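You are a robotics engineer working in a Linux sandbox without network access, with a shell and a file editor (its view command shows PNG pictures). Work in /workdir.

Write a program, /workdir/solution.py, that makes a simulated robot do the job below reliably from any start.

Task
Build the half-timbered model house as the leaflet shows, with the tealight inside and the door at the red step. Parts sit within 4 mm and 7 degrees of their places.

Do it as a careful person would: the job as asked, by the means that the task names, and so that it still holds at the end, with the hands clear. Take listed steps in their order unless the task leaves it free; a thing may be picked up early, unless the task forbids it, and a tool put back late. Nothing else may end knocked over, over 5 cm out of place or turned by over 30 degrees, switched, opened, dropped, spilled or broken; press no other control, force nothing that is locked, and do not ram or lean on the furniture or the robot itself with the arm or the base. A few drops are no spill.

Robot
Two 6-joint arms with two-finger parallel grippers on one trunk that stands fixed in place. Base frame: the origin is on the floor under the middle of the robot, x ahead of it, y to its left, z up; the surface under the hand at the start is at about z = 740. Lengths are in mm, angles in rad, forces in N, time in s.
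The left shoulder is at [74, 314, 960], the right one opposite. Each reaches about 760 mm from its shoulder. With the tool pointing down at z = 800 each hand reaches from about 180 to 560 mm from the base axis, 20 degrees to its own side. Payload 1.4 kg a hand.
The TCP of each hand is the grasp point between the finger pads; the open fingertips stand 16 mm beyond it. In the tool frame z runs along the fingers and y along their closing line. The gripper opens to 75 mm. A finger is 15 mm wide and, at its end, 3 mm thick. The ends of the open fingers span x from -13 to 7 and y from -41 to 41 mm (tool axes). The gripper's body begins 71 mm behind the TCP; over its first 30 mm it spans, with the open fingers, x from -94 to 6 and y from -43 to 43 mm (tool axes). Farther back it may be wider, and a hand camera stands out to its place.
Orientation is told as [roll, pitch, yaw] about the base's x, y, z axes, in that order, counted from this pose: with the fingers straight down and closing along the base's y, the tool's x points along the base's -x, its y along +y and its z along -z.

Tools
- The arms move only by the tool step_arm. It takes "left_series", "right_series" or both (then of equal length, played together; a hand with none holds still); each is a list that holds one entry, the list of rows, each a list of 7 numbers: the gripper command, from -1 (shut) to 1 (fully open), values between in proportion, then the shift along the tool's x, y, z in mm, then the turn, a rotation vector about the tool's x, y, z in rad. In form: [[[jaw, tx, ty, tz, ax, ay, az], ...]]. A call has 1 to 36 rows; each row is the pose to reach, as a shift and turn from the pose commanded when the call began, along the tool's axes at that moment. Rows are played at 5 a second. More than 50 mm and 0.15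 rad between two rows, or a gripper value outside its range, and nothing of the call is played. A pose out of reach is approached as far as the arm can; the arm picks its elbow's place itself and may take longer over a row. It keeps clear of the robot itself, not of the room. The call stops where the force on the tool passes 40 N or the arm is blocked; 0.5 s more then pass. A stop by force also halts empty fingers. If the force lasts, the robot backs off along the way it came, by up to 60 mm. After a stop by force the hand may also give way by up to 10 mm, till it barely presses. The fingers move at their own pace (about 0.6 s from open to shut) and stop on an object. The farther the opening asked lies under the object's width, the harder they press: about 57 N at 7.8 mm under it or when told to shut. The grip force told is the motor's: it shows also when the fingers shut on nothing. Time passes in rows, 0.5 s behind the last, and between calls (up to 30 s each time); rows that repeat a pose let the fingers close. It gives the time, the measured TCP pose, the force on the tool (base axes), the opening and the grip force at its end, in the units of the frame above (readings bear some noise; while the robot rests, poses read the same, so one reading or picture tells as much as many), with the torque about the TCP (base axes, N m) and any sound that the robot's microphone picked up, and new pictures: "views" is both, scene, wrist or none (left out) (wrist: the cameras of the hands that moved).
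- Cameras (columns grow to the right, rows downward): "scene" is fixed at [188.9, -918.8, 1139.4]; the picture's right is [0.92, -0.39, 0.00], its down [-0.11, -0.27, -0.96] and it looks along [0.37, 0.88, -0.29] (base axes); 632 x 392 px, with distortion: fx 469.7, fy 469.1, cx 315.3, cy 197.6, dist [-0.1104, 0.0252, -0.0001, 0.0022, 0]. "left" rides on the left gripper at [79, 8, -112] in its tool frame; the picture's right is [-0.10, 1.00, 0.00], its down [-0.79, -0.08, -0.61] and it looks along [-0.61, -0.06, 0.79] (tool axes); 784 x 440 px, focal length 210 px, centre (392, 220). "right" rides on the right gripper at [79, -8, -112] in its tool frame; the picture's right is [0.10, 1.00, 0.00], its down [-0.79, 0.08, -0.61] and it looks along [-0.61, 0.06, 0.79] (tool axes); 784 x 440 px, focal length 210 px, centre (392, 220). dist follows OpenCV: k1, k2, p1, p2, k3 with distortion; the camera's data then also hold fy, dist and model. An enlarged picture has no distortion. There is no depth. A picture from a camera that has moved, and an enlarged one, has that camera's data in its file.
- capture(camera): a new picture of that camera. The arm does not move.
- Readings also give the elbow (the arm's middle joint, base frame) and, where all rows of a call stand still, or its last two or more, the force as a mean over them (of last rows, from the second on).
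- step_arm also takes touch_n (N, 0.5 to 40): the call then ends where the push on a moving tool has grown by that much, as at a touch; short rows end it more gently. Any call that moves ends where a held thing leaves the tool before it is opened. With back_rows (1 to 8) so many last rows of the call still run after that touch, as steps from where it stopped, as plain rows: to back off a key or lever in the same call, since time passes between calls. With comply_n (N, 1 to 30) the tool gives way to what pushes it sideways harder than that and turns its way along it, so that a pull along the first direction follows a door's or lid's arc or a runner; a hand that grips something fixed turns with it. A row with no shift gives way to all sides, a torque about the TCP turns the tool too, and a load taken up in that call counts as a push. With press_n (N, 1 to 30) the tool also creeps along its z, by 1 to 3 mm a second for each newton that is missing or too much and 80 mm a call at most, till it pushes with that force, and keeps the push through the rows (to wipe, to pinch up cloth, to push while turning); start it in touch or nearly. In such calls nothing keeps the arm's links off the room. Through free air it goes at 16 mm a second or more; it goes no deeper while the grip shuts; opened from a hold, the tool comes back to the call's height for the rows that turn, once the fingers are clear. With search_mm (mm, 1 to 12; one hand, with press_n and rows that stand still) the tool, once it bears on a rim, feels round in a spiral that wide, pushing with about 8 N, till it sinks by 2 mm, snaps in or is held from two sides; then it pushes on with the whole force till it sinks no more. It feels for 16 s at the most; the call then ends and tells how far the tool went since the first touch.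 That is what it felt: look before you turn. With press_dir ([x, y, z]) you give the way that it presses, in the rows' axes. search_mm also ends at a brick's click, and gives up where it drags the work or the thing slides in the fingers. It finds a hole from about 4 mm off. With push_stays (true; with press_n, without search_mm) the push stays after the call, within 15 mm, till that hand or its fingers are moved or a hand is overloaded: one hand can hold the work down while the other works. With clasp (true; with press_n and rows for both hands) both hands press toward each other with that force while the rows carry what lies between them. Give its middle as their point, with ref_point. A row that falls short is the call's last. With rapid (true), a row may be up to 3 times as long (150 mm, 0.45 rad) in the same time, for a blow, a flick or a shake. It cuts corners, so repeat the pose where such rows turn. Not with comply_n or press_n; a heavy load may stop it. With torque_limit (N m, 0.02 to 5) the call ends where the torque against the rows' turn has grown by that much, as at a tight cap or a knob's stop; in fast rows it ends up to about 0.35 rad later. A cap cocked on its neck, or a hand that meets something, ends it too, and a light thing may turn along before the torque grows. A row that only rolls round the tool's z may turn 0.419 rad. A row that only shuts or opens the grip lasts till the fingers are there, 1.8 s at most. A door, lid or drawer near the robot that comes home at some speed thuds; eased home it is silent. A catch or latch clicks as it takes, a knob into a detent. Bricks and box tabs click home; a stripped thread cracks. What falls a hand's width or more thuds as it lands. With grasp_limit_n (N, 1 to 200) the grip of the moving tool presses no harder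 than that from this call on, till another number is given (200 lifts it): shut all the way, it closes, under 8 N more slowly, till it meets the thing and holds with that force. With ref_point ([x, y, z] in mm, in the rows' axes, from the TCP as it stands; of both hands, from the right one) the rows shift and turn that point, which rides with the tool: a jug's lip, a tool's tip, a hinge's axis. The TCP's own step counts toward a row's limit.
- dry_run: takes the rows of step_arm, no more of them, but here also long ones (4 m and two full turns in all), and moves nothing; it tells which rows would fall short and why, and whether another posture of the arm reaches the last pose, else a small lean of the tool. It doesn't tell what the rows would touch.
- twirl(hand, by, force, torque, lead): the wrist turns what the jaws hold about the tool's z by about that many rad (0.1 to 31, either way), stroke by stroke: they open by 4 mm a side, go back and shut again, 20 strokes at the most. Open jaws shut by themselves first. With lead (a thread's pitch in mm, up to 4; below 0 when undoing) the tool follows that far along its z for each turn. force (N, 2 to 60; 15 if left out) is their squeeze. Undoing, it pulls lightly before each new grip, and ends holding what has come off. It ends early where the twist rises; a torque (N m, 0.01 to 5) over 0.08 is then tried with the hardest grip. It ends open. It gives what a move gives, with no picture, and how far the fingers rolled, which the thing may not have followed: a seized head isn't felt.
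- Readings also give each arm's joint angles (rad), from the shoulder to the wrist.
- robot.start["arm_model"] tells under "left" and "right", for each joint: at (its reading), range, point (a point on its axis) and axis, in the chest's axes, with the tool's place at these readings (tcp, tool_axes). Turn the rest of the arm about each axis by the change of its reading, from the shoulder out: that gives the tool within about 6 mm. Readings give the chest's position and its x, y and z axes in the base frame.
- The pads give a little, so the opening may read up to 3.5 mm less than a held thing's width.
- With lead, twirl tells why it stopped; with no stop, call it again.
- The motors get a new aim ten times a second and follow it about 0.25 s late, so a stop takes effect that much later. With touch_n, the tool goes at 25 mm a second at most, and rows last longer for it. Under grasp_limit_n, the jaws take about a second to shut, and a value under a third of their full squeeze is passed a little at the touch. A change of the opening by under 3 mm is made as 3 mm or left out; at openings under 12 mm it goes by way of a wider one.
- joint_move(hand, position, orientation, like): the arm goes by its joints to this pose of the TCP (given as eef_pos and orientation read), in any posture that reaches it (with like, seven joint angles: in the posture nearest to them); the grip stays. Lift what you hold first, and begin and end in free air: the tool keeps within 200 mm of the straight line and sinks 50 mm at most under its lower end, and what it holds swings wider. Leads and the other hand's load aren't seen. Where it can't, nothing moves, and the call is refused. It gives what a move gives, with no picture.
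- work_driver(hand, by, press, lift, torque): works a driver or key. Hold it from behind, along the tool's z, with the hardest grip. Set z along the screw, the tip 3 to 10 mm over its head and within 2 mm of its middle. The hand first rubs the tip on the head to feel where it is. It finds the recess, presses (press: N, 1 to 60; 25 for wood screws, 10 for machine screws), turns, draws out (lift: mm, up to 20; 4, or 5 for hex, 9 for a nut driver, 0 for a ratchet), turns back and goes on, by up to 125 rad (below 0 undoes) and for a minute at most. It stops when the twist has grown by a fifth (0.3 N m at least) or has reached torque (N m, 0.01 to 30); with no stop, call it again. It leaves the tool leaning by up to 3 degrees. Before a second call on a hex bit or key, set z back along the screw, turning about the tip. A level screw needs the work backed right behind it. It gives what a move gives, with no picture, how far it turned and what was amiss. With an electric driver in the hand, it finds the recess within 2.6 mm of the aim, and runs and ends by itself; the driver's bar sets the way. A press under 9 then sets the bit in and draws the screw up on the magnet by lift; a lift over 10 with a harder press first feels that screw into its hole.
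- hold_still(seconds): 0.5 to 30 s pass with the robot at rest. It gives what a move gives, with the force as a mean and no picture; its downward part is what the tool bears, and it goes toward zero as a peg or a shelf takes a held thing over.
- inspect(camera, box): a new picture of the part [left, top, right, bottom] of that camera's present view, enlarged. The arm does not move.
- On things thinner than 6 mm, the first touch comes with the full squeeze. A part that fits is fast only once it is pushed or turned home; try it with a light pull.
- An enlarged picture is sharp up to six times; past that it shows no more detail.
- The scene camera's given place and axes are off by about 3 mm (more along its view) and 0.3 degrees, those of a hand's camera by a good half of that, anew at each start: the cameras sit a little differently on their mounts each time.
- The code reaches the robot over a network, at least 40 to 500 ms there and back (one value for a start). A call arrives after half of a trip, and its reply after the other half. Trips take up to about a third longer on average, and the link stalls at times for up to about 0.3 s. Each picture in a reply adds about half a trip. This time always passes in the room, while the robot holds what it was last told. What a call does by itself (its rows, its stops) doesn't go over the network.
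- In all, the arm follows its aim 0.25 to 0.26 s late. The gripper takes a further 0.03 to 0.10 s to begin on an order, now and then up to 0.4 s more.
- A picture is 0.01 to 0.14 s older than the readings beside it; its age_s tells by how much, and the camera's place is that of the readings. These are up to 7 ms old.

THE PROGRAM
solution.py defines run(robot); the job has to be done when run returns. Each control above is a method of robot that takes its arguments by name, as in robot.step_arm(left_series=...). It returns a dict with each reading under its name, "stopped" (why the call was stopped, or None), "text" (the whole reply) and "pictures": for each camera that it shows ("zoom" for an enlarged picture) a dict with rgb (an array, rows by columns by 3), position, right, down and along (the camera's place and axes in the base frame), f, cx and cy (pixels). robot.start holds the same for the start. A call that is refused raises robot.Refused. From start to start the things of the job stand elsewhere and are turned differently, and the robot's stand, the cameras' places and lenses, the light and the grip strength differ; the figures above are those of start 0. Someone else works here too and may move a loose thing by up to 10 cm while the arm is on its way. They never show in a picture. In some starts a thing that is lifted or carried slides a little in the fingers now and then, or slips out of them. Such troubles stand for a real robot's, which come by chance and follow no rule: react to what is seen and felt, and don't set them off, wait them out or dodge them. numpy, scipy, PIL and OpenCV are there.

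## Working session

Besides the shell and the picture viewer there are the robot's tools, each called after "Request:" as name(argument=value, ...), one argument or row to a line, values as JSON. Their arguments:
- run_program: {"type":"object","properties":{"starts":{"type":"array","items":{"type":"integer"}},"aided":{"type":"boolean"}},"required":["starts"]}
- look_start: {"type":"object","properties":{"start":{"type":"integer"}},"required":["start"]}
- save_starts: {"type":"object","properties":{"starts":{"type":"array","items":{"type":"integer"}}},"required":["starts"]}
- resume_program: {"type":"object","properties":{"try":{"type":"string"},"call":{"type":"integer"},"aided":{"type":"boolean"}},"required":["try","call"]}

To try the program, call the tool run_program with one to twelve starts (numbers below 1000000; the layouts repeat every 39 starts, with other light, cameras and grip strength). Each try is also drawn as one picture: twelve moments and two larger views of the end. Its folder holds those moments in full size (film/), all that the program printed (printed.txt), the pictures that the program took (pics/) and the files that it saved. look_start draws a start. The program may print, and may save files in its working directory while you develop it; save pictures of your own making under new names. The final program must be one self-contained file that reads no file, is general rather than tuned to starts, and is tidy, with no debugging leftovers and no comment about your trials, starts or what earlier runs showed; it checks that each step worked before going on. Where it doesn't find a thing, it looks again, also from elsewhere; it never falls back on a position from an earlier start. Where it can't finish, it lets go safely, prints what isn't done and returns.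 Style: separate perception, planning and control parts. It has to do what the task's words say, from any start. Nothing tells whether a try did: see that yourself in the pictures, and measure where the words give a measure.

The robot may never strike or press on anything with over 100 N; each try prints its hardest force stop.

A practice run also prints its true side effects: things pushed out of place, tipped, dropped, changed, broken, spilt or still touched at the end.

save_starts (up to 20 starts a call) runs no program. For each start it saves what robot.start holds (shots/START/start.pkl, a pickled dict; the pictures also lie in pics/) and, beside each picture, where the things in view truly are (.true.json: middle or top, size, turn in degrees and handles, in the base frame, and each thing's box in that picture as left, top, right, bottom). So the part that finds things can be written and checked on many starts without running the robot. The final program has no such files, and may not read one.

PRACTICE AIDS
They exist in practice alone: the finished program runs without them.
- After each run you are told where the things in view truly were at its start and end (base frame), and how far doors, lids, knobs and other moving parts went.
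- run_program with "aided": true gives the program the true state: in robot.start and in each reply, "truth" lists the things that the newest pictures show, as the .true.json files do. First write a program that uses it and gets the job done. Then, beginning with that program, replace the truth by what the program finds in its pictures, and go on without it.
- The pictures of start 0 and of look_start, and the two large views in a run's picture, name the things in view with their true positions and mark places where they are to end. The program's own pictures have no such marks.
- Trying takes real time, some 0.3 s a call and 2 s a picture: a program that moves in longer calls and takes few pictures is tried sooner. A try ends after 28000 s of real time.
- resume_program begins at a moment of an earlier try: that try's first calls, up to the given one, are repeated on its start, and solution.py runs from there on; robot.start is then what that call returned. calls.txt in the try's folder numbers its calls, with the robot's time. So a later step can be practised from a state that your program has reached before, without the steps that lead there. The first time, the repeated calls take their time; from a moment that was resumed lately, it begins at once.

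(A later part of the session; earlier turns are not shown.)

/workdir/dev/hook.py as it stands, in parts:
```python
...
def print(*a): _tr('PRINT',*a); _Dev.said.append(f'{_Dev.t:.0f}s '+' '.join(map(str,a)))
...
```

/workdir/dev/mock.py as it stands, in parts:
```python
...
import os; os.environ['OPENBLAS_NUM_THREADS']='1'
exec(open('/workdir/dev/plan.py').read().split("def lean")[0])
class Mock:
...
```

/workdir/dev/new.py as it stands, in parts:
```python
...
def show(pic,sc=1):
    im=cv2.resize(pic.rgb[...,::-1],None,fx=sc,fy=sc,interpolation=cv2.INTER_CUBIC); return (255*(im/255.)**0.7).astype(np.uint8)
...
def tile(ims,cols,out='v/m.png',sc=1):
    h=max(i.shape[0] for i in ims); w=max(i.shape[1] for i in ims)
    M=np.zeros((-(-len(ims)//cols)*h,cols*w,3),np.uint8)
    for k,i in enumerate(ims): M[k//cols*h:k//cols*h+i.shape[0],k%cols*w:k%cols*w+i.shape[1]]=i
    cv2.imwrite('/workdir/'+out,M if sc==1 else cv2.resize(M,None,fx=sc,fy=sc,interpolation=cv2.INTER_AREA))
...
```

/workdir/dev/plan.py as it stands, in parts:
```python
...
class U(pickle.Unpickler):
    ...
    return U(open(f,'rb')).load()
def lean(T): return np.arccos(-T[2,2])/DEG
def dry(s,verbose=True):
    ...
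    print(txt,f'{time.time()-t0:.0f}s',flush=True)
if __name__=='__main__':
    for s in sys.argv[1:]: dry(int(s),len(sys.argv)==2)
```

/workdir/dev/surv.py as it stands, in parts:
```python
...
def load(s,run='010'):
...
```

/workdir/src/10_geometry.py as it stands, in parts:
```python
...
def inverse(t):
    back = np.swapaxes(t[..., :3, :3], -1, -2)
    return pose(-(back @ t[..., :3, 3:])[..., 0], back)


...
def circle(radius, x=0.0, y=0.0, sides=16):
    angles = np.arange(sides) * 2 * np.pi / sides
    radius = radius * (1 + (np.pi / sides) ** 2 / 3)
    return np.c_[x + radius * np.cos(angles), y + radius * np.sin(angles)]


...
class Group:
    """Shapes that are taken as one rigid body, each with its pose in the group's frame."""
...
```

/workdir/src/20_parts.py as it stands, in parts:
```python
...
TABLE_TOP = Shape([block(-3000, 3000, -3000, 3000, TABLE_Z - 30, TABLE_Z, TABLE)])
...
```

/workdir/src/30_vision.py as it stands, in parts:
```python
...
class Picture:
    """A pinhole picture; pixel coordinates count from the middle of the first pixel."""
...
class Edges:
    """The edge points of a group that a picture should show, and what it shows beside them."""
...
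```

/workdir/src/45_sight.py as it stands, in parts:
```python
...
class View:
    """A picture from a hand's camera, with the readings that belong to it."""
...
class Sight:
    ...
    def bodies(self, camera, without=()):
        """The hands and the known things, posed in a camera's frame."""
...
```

```bash
cd /workdir && for s in 12 13 14 15; do cp runs/013_start$s/world.pkl cache/w$s.pkl; done; cut -c1-200 runs/013_start14/trace.txt | head -150
```

```text
   3.1 c2     travel left 2 [331 302 1013] w 75.1
   3.1 c3     view left zoom 1.6
   6.6 c5     travel right 2 [339 -299 1013] w 75.1
   6.6 c6     view right zoom 1.6
   9.0 c7     travel left 2 [430 299 1100] w 75.1
   9.0 c8     view left zoom 1.6
  11.4 c9     travel right 2 [430 -299 1102] w 75.1
  11.4 c10    view right zoom 1.6
  11.4 c10  SURVEY plinth(476,-28,740 y-94) panel (500,209,740 y-92) post r(373,417,740 y18) timber(283,-180,740 y-90) roof h(477,-284,746 y-177) roof h(633,259,746 y-98) gable(690,-336,740 y179) gabl
  11.4 c10  TAKE tealight left (614,54,740 y-15) cost 1.2 lean 30 slack 0 grip [0.0 0.0 19.0] cpu 9
  22.2 c11    travel right 2 [372 -315 945] w 75.1
  25.7 c12    travel left 2 [610 56 800] w 62.2
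  25.7 c13    view left zoom 3.9
  25.7 c13      fit tealight q0.73 n382 [3.0 -0.3 0.5][-0.6 0.4 0.5] 
  25.7 c13      fit tealight q0.73 n378 [3.0 -0.3 0.5][-0.7 0.4 -4.1] wide
  28.0 c14    glide miss [-0.5 1.0 2.4] w 62.2
  28.0 c15    view left zoom 3.7
  28.0 c15      fit tealight q0.74 n376 [0.1 0.2 0.5][-0.2 0.3 0.1] 
  28.0 c15      fit tealight q0.74 n376 [0.0 0.2 0.5][-0.2 0.3 0.1] wide
  33.5 c17    settle miss [-0.7 0.2 -5.5] [0.1 0.3 0.1] sag [-1 -5 14 -7 -1 -0]
  36.9 c18    jaw 0 -> 36.3 grip 15.2
  38.7 c19    glide miss [-0.9 0.9 -5.1] w 36.3
  38.7 c19  SET tealight (479,-29,765 y-34) cost 0.7 
  40.8 c20    travel left 3 [472 -24 802] w 36.3
  40.8 c21    view left zoom 1.8
  40.8 c21      fit plinth q0.60 n713 [4.9 1.8 -1.1][0.0 -0.7 -0.1] 
  40.8 c21      fit plinth q0.60 n713 [4.9 1.8 -1.1][0.0 -0.7 -0.1] wide
  40.8 c21      fit tealight q0.64 n191 [-1.7 1.8 0.9][0.2 0.1 -0.1] 
  40.8 c21      fit tealight q0.65 n190 [-2.4 1.8 1.2][0.1 0.4 0.0] wide
  40.8 c22    view right zoom 3.4
  40.8 c22      fit plinth q0.63 n739 [0.9 -1.9 -4.6][0.4 -0.0 -0.0] 
  40.8 c22      fit plinth q0.63 n740 [0.9 -1.9 -4.6][0.4 -0.0 -0.0] wide
  40.8 c22      fit tealight q0.86 n46 [1.0 -0.1 -0.4][-0.1 -0.3 -0.0] 
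  40.8 c22      fit tealight q0.86 n44 [1.1 0.0 -0.5][-0.1 -0.3 0.0] wide
  40.8 c22    work [-7.7 6.2 17.8][0.3 0.7 0.5] sd [0.22 0.22 0.19 0.33 0.39 0.53]
  44.7 c23    settle miss [-2.9 0.9 -4.9] [0.2 0.4 -0.1] sag [-2 -7 8 -3 -1 0]
  44.7 c24    view left zoom 2.9
  44.7 c24      fit plinth q0.62 n486 [1.0 0.7 -0.3][-0.1 -0.4 -0.1] 
  44.7 c24      fit plinth q0.63 n487 [1.0 0.7 -0.3][-0.1 -0.4 -0.1] wide
  44.7 c24      fit tealight q0.65 n274 [-0.5 0.1 0.1][-0.4 0.5 -0.1] 
  44.7 c24      fit tealight q0.65 n273 [-0.8 0.1 0.3][-0.4 0.7 -0.1] wide
  44.7 c25    view right zoom 3.4
  44.7 c25      fit plinth q0.63 n668 [-0.3 0.0 -0.1][0.2 0.1 -0.0] 
  44.7 c25      fit plinth q0.63 n669 [-0.4 0.0 -0.1][0.3 0.1 -0.0] wide
  44.7 c25      fit tealight q0.78 n41 [1.0 -0.3 -0.5][0.0 0.0 -0.0] 
  44.7 c25      fit tealight q0.76 n44 [0.8 0.0 -1.6][0.1 2.8 0.0] wide
  44.7 c25    work [-2.9 -0.2 4.1][-0.2 0.6 -0.0] sd [0.16 0.16 0.16 0.20 0.22 0.51]
  52.9 c28    settle miss [0.1 0.2 0.7] [-0.2 -0.0 0.2] sag [-0 -3 -0 -2 -1 -1]
  55.3 c29    press 8 [-0.0 -0.1 1.9][-0.2 -0.0 0.0] F [-2.0, 1.2, 3.1] w 36.3
  60.2 c30    press 20 [-0.1 -0.2 2.1][-0.2 -0.3 -0.2] F [-0.3, 0.5, 3.6] w 36.3
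  65.1 c31    press 20 [0.2 -0.3 2.0][-0.3 -0.3 -0.2] F [0.4, -1.2, 6.0] w 36.3
  67.2 c33    jaw 56 -> 56.2 grip 0.1
  68.7 c34    glide miss [2.2 -0.8 -0.1] w 56.2
  68.7 c35    view left zoom 2.0
  68.7 c35      fit plinth q0.55 n761 [0.8 -0.2 -0.5][-0.1 -0.4 0.1] 
  68.7 c35      fit plinth q0.55 n760 [0.8 -0.2 -0.5][-0.1 -0.4 0.1] wide
  68.7 c35      fit tealight q0.69 n197 [-2.6 -0.5 -1.0][-0.2 0.5 0.2] 
  68.7 c35      fit tealight q0.69 n195 [-2.8 -0.5 -0.9][-0.3 0.3 0.2] wide
  68.7 c36    view right zoom 3.4
  68.7 c36      fit plinth q0.61 n680 [-0.5 -0.3 -0.0][0.2 0.1 0.1] 
  68.7 c36      fit plinth q0.61 n679 [-0.6 -0.2 -0.1][0.2 0.1 0.1] wide
  68.7 c36      fit tealight q0.63 n101 [2.3 -0.4 -1.4][0.2 0.1 0.8] 
  68.7 c36      fit tealight q0.66 n104 [2.3 -0.8 -1.1][1.4 0.2 3.8] wide
  68.7 c36  DONE tealight [0.3 -0.3 0.2][0.0 0.0 0.3]
  68.7 c36  TAKE corner post left (317,424,756 y18) cost 0.3 lean 10 slack 0 grip [0.0 0.0 60.0] cpu 13
  74.4 c37    travel left 4 [311 423 873] w 44.4
  74.4 c38    view left zoom 2.9
  74.4 c38      fit post rack q0.61 n378 [-1.0 9.1 0.1][1.1 0.3 -0.1] 
  74.4 c38      fit post rack q0.60 n380 [-1.0 9.1 0.1][1.1 0.3 -0.1] wide
  74.4 c38      fit corner post q0.73 n260 [1.7 -0.0 -1.6][0.0 -0.6 0.0] 
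  77.0 c39    glide miss [-0.0 -0.8 -1.8] w 44.4
  77.0 c40    view left zoom 2.3
  77.0 c40      fit post rack q0.65 n265 [-0.6 0.3 -0.1][0.3 0.2 -0.1] 
  77.0 c40      fit post rack q0.65 n265 [-0.6 0.3 -0.1][0.3 0.1 -0.1] wide
  77.0 c40      fit corner post q0.71 n263 [0.9 -0.1 -1.0][0.1 0.1 -0.2] 
  80.0 c41    settle miss [1.2 -0.1 0.9] [-0.1 -0.2 -0.1] sag [-0 -2 1 -2 1 -1]
  81.4 c42    jaw 0 -> 19.2 grip 57.5
  83.1 c43    glide miss [0.9 0.6 0.5] w 19.2
  83.1 c43  SET corner post (436,50,764 y-94) cost 0.2 
  88.3 c44    travel left 4 [436 53 865] w 19.2
  88.3 c45    view left zoom 2.2
  88.3 c45      fit plinth q0.69 n613 [5.2 -1.1 -0.1][-0.7 -0.9 0.1] 
  88.3 c45      fit plinth q0.69 n613 [5.2 -1.1 -0.2][-0.7 -0.8 0.1] wide
  88.3 c45      fit corner post q0.61 n212 [-1.3 -0.5 -3.1][-0.2 2.9 -0.1] 
  88.3 c45      fit corner post q0.71 n307 [-3.3 -0.2 -6.1][0.3 6.6 0.1] wide
  88.3 c46    view right zoom 3.4
  88.3 c46      fit plinth q0.68 n746 [-0.3 -0.1 -0.0][0.1 0.1 0.0] 
  88.3 c46      fit plinth q0.67 n746 [-0.3 -0.1 -0.0][0.1 0.1 0.0] wide
  88.3 c46      fit corner post q0.32 n319 [0.2 -0.4 -1.0][0.9 -0.1 -0.5] 
  88.3 c46      fit corner post q0.46 n295 [-0.6 0.1 5.8][0.1 -5.1 -0.2] wide
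  88.3 c46    work [-10.6 1.0 33.4][0.7 2.3 0.3] sd [0.80 0.20 0.60 0.14 0.49 0.24]
  92.2 c47    settle miss [-0.1 0.1 -0.6] [0.1 0.1 -0.2] sag [-1 -4 3 -4 -0 1]
  92.2 c48    view left zoom 4.2
  92.2 c48      fit plinth q0.61 n749 [-0.2 0.4 -0.1][-0.9 0.3 -0.2] 
  92.2 c48      fit plinth q0.61 n749 [-0.1 0.4 -0.1][-0.9 0.3 -0.2] wide
  92.2 c48      fit corner post q0.74 n158 [0.9 -0.0 -0.5][-0.3 -0.4 0.3] 
  92.2 c48      fit corner post q0.76 n158 [1.9 -0.1 -1.8][-0.4 -1.7 0.3] wide
  92.2 c49    view right zoom 3.4
  92.2 c49      fit plinth q0.67 n732 [-0.0 0.0 -0.1][0.1 0.0 0.0] 
  92.2 c49      fit plinth q0.67 n731 [-0.0 0.0 -0.1][0.1 0.1 0.1] wide
  92.2 c49      fit corner post q0.43 n286 [0.5 -0.1 -0.6][-0.3 -1.0 -0.2] 
  92.2 c49      fit corner post q0.46 n285 [0.5 -0.0 -0.8][-0.3 -1.5 0.1] wide
  92.2 c49    work [2.7 -0.9 15.6][-0.1 0.1 -0.1] sd [0.18 0.13 0.20 0.10 0.26 0.20]
  95.9 c50    settle miss [0.3 -0.5 -0.4] [-0.0 -0.2 -0.0] sag [-1 -3 1 -1 -1 1]
  98.4 c51    press 8 [-1.4 -1.0 2.8][-0.2 -0.1 -0.0] F [-0.2, 0.0, -0.7] w 19.2
 100.8 c52    press 8 [-1.0 -1.6 -1.7][-0.4 0.1 0.2] F [-1.9, 1.0, 3.2] w 19.2
 103.0 c54    jaw 38 -> 38.1 grip 0.1
 105.0 c55    glide miss [-0.3 0.2 0.7] w 38.1
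 105.0 c56    view left zoom 2.7
 105.0 c56      fit plinth q0.66 n645 [0.4 1.1 -0.7][-0.0 -0.5 0.3] 
 105.0 c56      fit plinth q0.66 n642 [0.4 1.1 -0.7][-0.1 -0.5 0.3] wide
 105.0 c56      fit corner post q0.72 n223 [-0.6 1.2 -3.7][0.8 1.4 0.2] 
 105.0 c56      fit corner post q0.77 n327 [-0.3 1.0 -4.3][0.7 1.5 -0.3] wide
 105.0 c57    view right zoom 3.4
 105.0 c57      fit plinth q0.61 n687 [-0.4 -0.8 -0.2][0.1 0.0 0.1] 
 105.0 c57      fit plinth q0.61 n687 [-0.3 -0.8 -0.2][0.1 0.0 0.1] wide
 105.0 c57      fit corner post q0.43 n383 [-0.9 -0.1 1.8][-0.2 -0.3 -0.0] 
 105.0 c57      fit corner post q0.50 n387 [-2.0 0.2 2.8][-0.9 -2.8 0.6] wide
 105.0 c57  PRINT the corner post stands 4.1 mm and 1 degrees off
 105.0 c57  TAKE corner post left (364,444,756 y-72) cost 0.3 lean 20 slack 0 grip [0.0 0.0 60.0] cpu 17
 114.8 c59    travel left 3 [371 427 863] w 44.0
 114.8 c60    view left zoom 1.8
 114.8 c60      fit post rack q0.52 n536 [-0.1 4.1 -0.7][0.7 -0.3 -0.1] 
 114.8 c60      fit post rack q0.52 n536 [-0.0 4.1 -0.7][0.7 -0.4 -0.1] wide
 114.8 c60      fit corner post q0.68 n244 [-1.1 0.2 -2.2][0.0 -1.2 0.4] 
 117.3 c61    glide miss [-1.0 0.1 -1.2] w 44.0
 117.3 c62    view left zoom 1.5
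 117.3 c62      fit post rack q0.50 n570 [-0.0 0.6 0.4][-0.1 -0.1 0.1] 
 117.3 c62      fit post rack q0.50 n573 [-0.0 0.6 0.4][-0.1 -0.2 0.1] wide
 117.3 c62      fit corner post q0.46 n181 [-1.2 0.4 -0.5][0.4 -0.7 0.8] 
 120.1 c63    settle miss [-0.4 -0.2 0.1] [0.0 -0.1 0.0] sag [-2 -2 -1 -1 -1 1]
 121.4 c64    jaw 0 -> 19.2 grip 57.2
 123.1 c65    glide miss [0.7 0.2 0.1] w 19.2
 123.1 c65  SET corner post (527,42,764 y176) cost 0.2 
 128.3 c66    travel left 4 [526 44 866] w 19.2
 128.3 c67    view left zoom 1.6
 128.3 c67      fit plinth q0.68 n753 [-0.9 -1.9 0.1][-0.1 -0.1 0.2] 
 128.3 c67      fit plinth q0.68 n756 [-0.9 -1.9 0.1][-0.1 -0.1 0.2] wide
 128.3 c67      fit corner post q0.58 n254 [-1.8 -0.0 -3.6][-0.5 -1.0 0.2] 
 128.3 c67      fit corner post q0.60 n251 [-2.6 0.1 -4.7][-0.5 -1.9 0.2] wide
 128.3 c68    view right zoom 3.4
 128.3 c68      fit plinth q0.62 n688 [-0.1 0.1 -0.1][0.1 -0.0 -0.1] 
 128.3 c68      fit plinth q0.62 n687 [-0.1 0.1 -0.1][0.1 -0.0 -0.1] wide
 128.3 c68      fit corner post q0.21 n318 [0.0 0.1 0.5][0.3 1.0 0.4] 
 128.3 c68      fit corner post q0.37 n329 [3.1 -0.2 4.4][0.2 1.8 -0.9] wide
 128.3 c68    work [-6.2 -0.8 31.7][-0.0 -0.3 0.7] sd [0.38 0.25 0.42 0.18 0.38 0.47]
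 132.7 c69    settle miss [-1.3 2.3 -3.2] [0.4 0.4 0.0] sag [-1 -4 -2 -1 -2 2]
 132.7 c70    view left zoom 4.3
 132.7 c70      fit plinth q0.68 n614 [-0.3 0.9 -0.5][-0.5 -0.0 0.5] 
 132.7 c70      fit plinth q0.68 n613 [-0.3 0.9 -0.5][-0.5 0.0 0.5] wide
```

View /workdir/runs/013_start14/film.png

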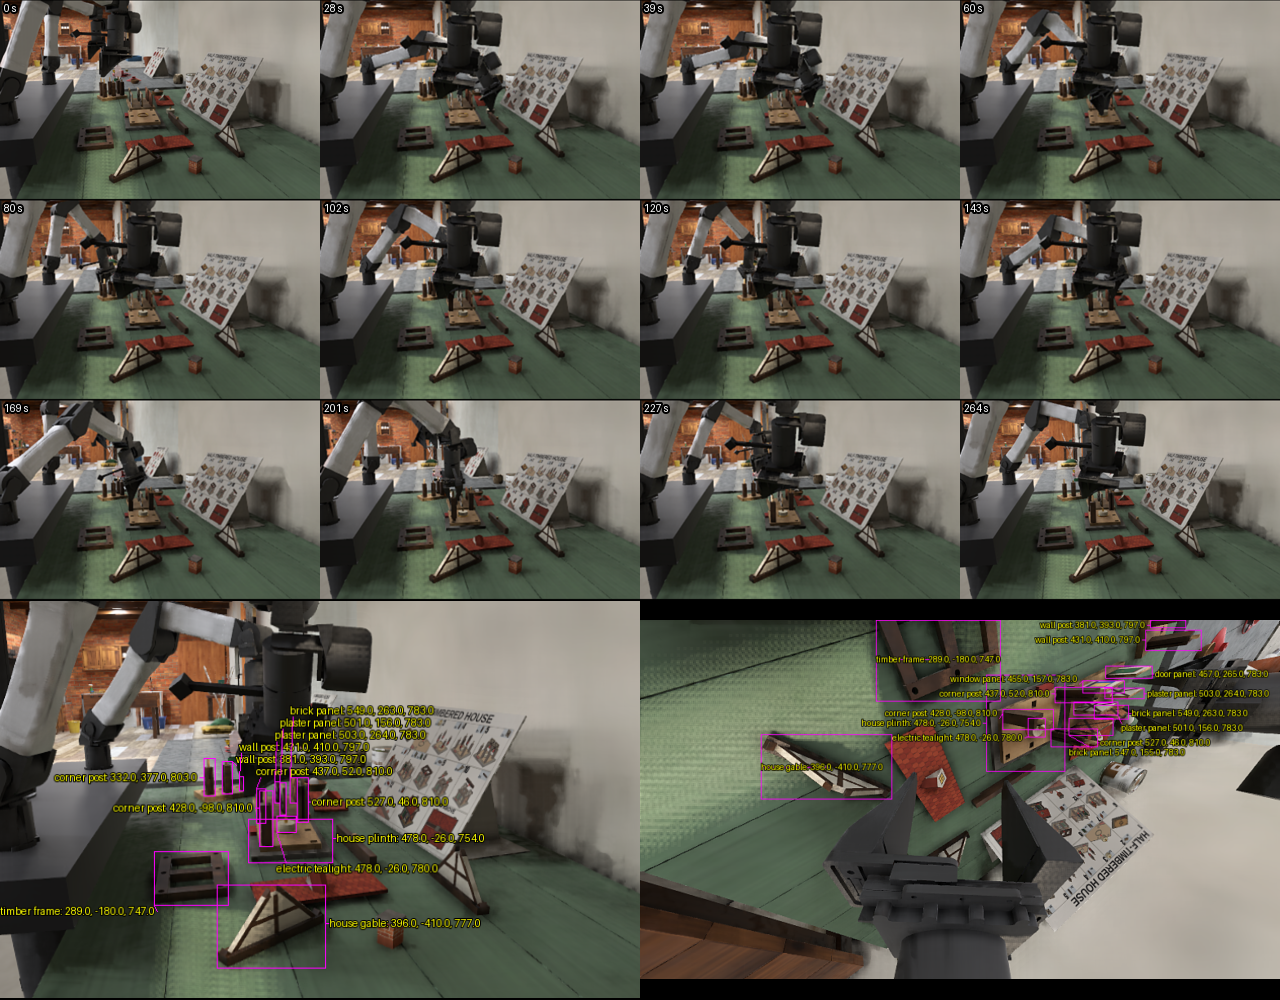

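```bash
cd /workdir && cat > dev/snap.py <<'E'
exec(open('/workdir/dev/plan.py').read().split("def lean")[0])
def snap(run,n):
    W,name,d,truth=U(open(f'/workdir/runs/{run}/snap/{n:04d}.pkl','rb')).load()
    d['rgb']=cv2.imdecode(d['rgb'],1); h=[h for h in W.hands if h.name==name][0]
    return W,h,View(Picture(d),h),truth
def wire(im,v,W,things=None,col=(0,255,255),sc=1):
    S=Sight(W); cam=v.hand.camera
    for t in things or W.things:
        e=Edges(v.picture,Group([(t.kind.shape,np.eye(4))]),inverse(cam.pose)@t.pose,S.bodies(cam,[t])+[(TABLE_TOP,inverse(cam.pose))],900)
        for p in e.pixels: cv2.circle(im,tuple(int(a) for a in np.rint(((p+.5)*sc-.5)*8)),4,col,-1,cv2.LINE_AA,3)
    return im
if __name__=='__main__':
    ims=[]; run=sys.argv[1]
    for a in sys.argv[2:]:
        raw=a.endswith('r'); n=int(a.rstrip('r')); W,h,v,tr=snap(run,n); im=show(v.picture)
        if not raw: wire(im,v,W)
        cv2.putText(im,f'{n}',(5,20),0,.7,(255,255,255),2); ims.append(im)
    tile(ims,2)
E
python3 dev/snap.py 013_start14 45r 45 46r 46 56r 56 57r 57
```

```text
(no output)
```

View /workdir/v/m.png

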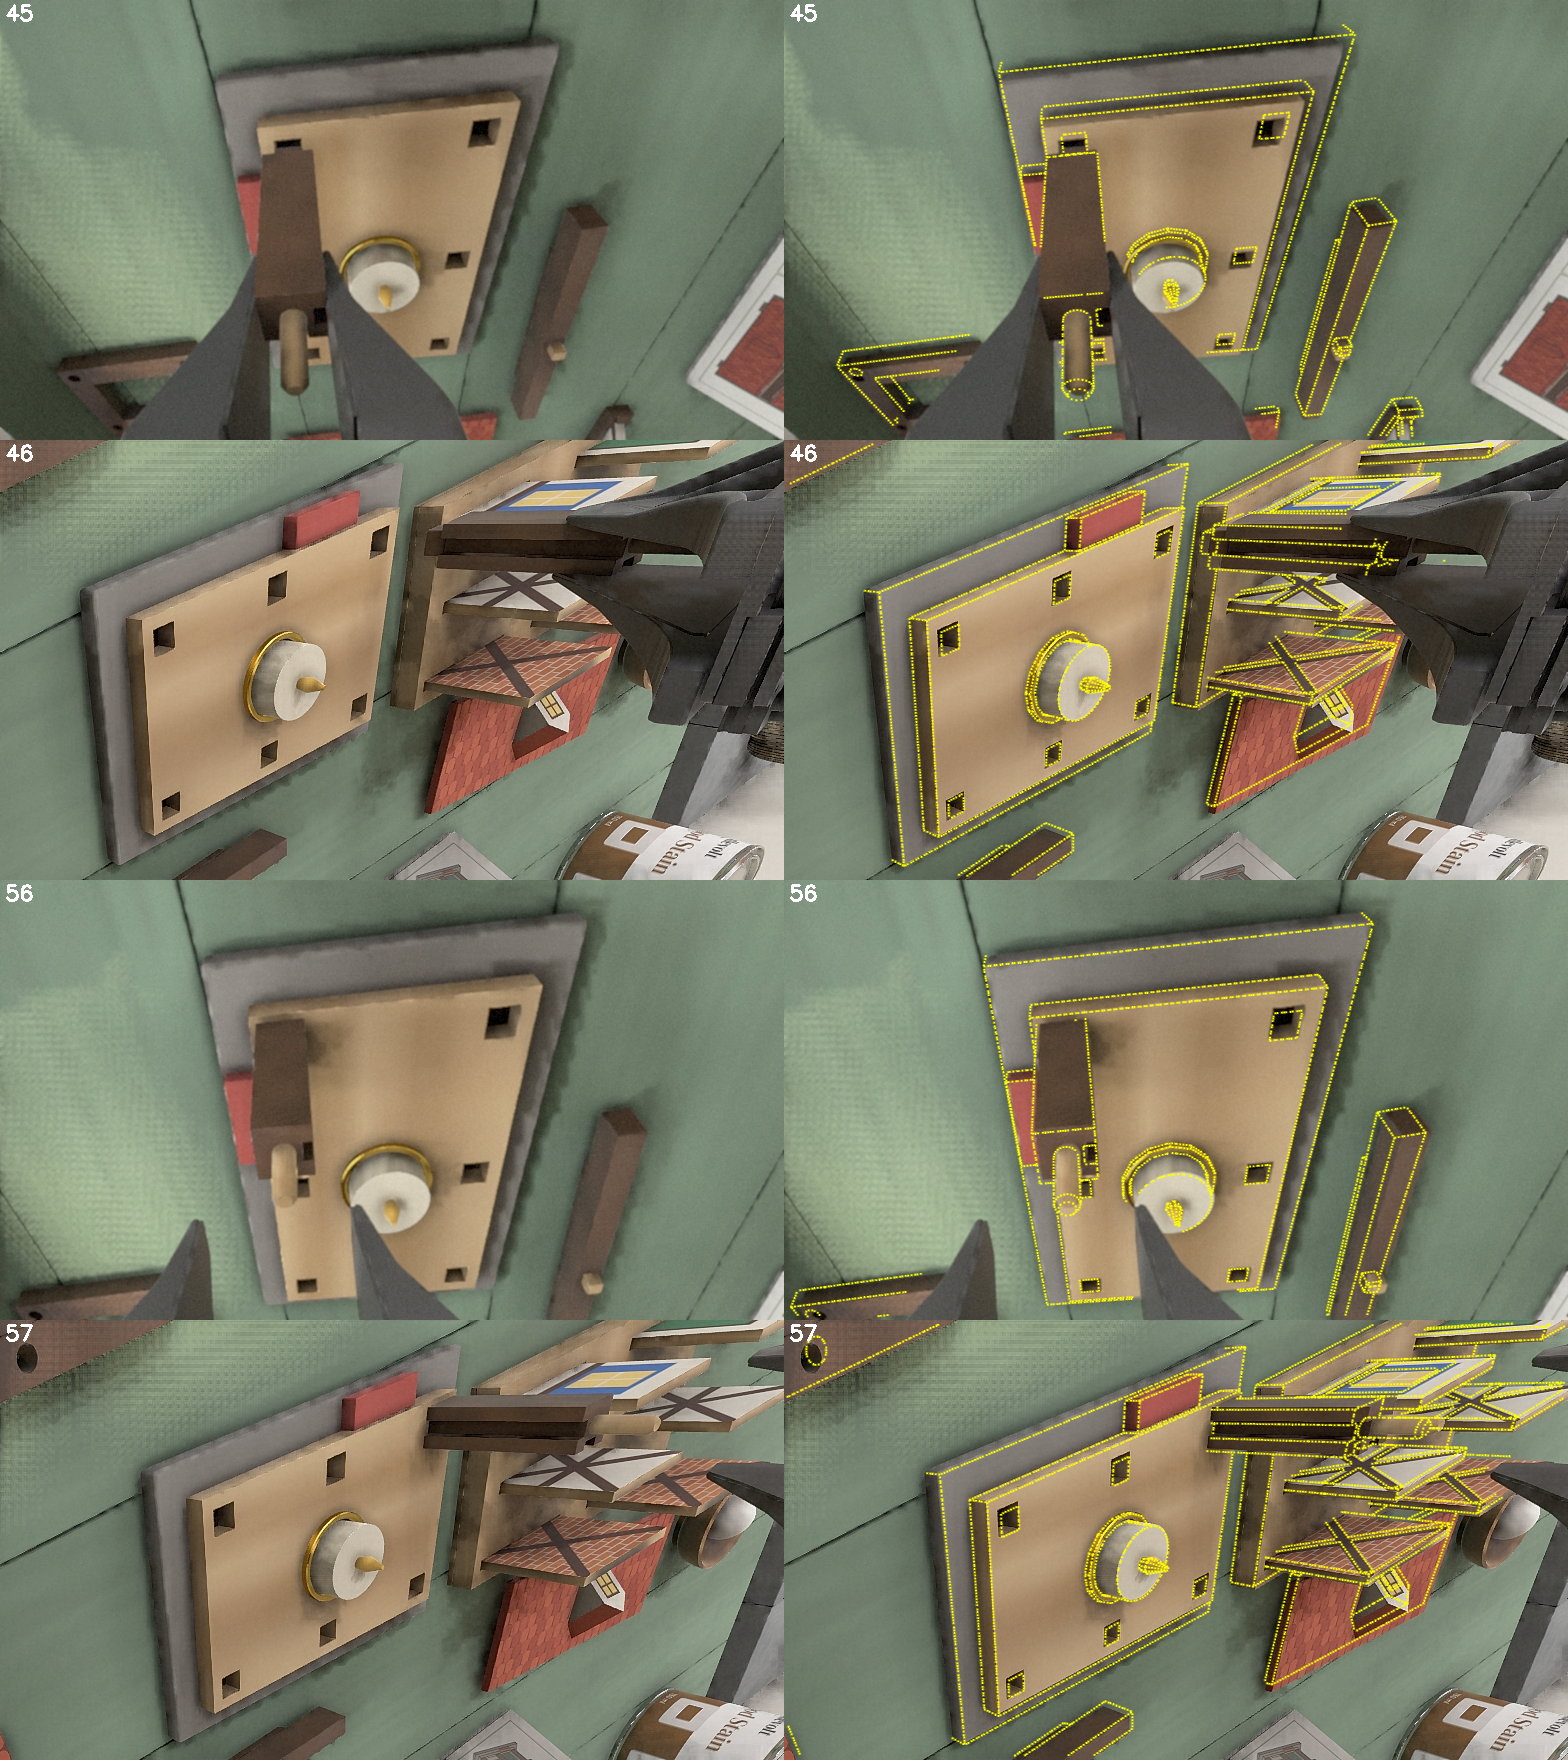

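```bash
cd /workdir && python3 - <<'E'
exec(open('dev/snap.py').read().split("if __name__")[0])
W,h,v,tr=snap('013_start14',57)
for t in tr: print(t)
E
python3 -c "
import json
for t in json.load(open('/workdir/shots/3/pics/000_scene.true.json')) if isinstance(json.load(open('/workdir/shots/3/pics/000_scene.true.json')),list) else json.load(open('/workdir/shots/3/pics/000_scene.true.json')).items(): print(str(t)[:1500])" | head -20
```

```text
{'name': 'house plinth', 'centre': [478.0, -26.0, 754.0], 'size': [210.0, 150.0, 28.0], 'yaw': -94.0, 'tilt': 0, 'foot_top_z': [740.0, 768.0]}
{'name': 'electric tealight', 'centre': [478.0, -26.0, 780.0], 'size': [38.0, 38.0, 33.0], 'yaw': 176.0, 'tilt': 0, 'foot_top_z': [764.0, 797.0]}
{'name': 'corner post', 'centre': [437.0, 52.0, 810.0], 'size': [20.0, 20.0, 114.0], 'yaw': -94.0, 'tilt': 0, 'foot_top_z': [753.0, 867.0]}
{'name': 'corner post', 'centre': [365.0, 442.0, 803.0], 'size': [20.0, 20.0, 114.0], 'yaw': -72.0, 'tilt': 0, 'foot_top_z': [746.0, 860.0]}
{'name': 'corner post', 'centre': [415.0, 459.0, 803.0], 'size': [20.0, 20.0, 114.0], 'yaw': 18.0, 'tilt': 0, 'foot_top_z': [746.0, 860.0]}
{'name': 'corner post', 'centre': [332.0, 377.0, 803.0], 'size': [20.0, 20.0, 114.0], 'yaw': -72.0, 'tilt': 0, 'foot_top_z': [746.0, 860.0]}
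{'name': 'wall post', 'centre': [382.0, 393.0, 797.0], 'size': [20.0, 20.0, 102.0], 'yaw': 18.0, 'tilt': 0, 'foot_top_z': [746.0, 848.0]}
{'name': 'wall post', 'centre': [431.0, 410.0, 797.0], 'size': [20.0, 20.0, 102.0], 'yaw': -72.0, 'tilt': 0, 'foot_top_z': [746.0, 848.0]}
{'name': 'door panel', 'centre': [457.0, 265.0, 783.0], 'size': [62.0, 6.0, 77.0], 'yaw': -91.0, 'tilt': 0, 'foot_top_z': [744.0, 821.0]}
{'name': 'window panel', 'centre': [455.0, 157.0, 783.0], 'size': [62.0, 6.0, 77.0], 'yaw': -91.0, 'tilt': 0, 'foot_top_z': [744.0, 821.0]}
{'name': 'plaster panel', 'centre': [503.0, 264.0, 783.0], 'size': [62.0, 6.0, 77.0], 'yaw': -91.0, 'tilt': 0, 'foot_top_z': [744.0, 821.0]}
{'name': 'plaster panel', 'centre': [501.0, 156.0, 783.0], 'size': [62.0, 6.0, 77.0], 'yaw': -91.0, 'tilt': 0, 'foot_top_z': [744.0, 821.0]}
{'name': 'brick panel', 'centre': [549.0, 263.0, 783.0], 'size': [77.0, 6.0, 77.0], 'yaw': -91.0, 'tilt': 0, 'foot_top_z': [744.0, 821.0]}
{'name': 'brick panel', 'centre': [547.0, 155.0, 783.0], 'size': [77.0, 6.0, 77.0], 'yaw': -91.0, 'tilt': 0, 'foot_top_z': [744.0, 821.0]}
{'name': 'timber frame', 'centre': [289.0, -180.0, 747.0], 'size': [170.0, 110.0, 15.0], 'yaw': -89.0, 'tilt': 0, 'foot_top_z': [740.0, 755.0]}
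{'name': 'house gable', 'centre': [396.0, -410.0, 777.0], 'size': [20.0, 160.0, 74.0], 'yaw': 121.0, 'tilt': 0, 'foot_top_z': [740.0, 814.0]}
('time_s', 0.0)
('things', [{'name': 'house plinth', 'centre': [420.0, 5.0, 754.0], 'size': [210.0, 150.0, 28.0], 'yaw': -84.0, 'tilt': 0, 'foot_top_z': [740.0, 768.0], 'box': [300, 225, 405, 276]}, {'name': 'electric tealight', 'centre': [670.0, 74.0, 756.0], 'size': [38.0, 38.0, 33.0], 'yaw': -133.0, 'tilt': 0, 'foot_top_z': [740.0, 773.0]}, {'name': 'corner post', 'centre': [281.0, 412.0, 803.0], 'size': [20.0, 20.0, 114.0], 'yaw': -16.0, 'tilt': 0, 'foot_top_z': [746.0, 860.0], 'box': [267, 279, 292, 362]}, {'name': 'corner post', 'centre': [331.0, 398.0, 803.0], 'size': [20.0, 20.0, 114.0], 'yaw': -106.0, 'tilt': 0, 'foot_top_z': [746.0, 860.0], 'box': [246, 266, 269, 344]}, {'name': 'corner post', 'centre': [381.0, 384.0, 803.0], 'size': [20.0, 20.0, 114.0], 'yaw': -16.0, 'tilt': 0, 'foot_top_z': [746.0, 860.0], 'box': [226, 255, 248, 328]}, {'name': 'corner post', 'centre': [267.0, 362.0, 803.0], 'size': [20.0, 20.0, 114.0], 'yaw': -106.0, 'tilt': 0, 'foot_top_z': [746.0, 860.0], 'box': [302, 269, 325, 348]}, {'name': 'wall post', 'centre': [317.0, 348.0, 797.0], 'size': [20.0, 20.0, 102.0], 'yaw': -16.0, 'tilt': 0, 'foot_top_z': [746.0, 848.0], 'box': [280, 265, 301, 330]}, {'name': 'wall post', 'centre': [367.0, 334.0, 797.0], 'size': [20.0, 20.0, 102.0], 'yaw': -106.0, 'tilt': 0, 'foot_top_z': [746.0, 848.0], 'box': [259, 254, 278, 314]}, {'name': 'door panel', 'centre': [454.0, 294.0, 783.0], 'size': [62.0, 6.0, 77.0], 'yaw': -92.0, 'tilt': 0, 'foot_top_z': [744.0, 821.0], 'box': 
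```

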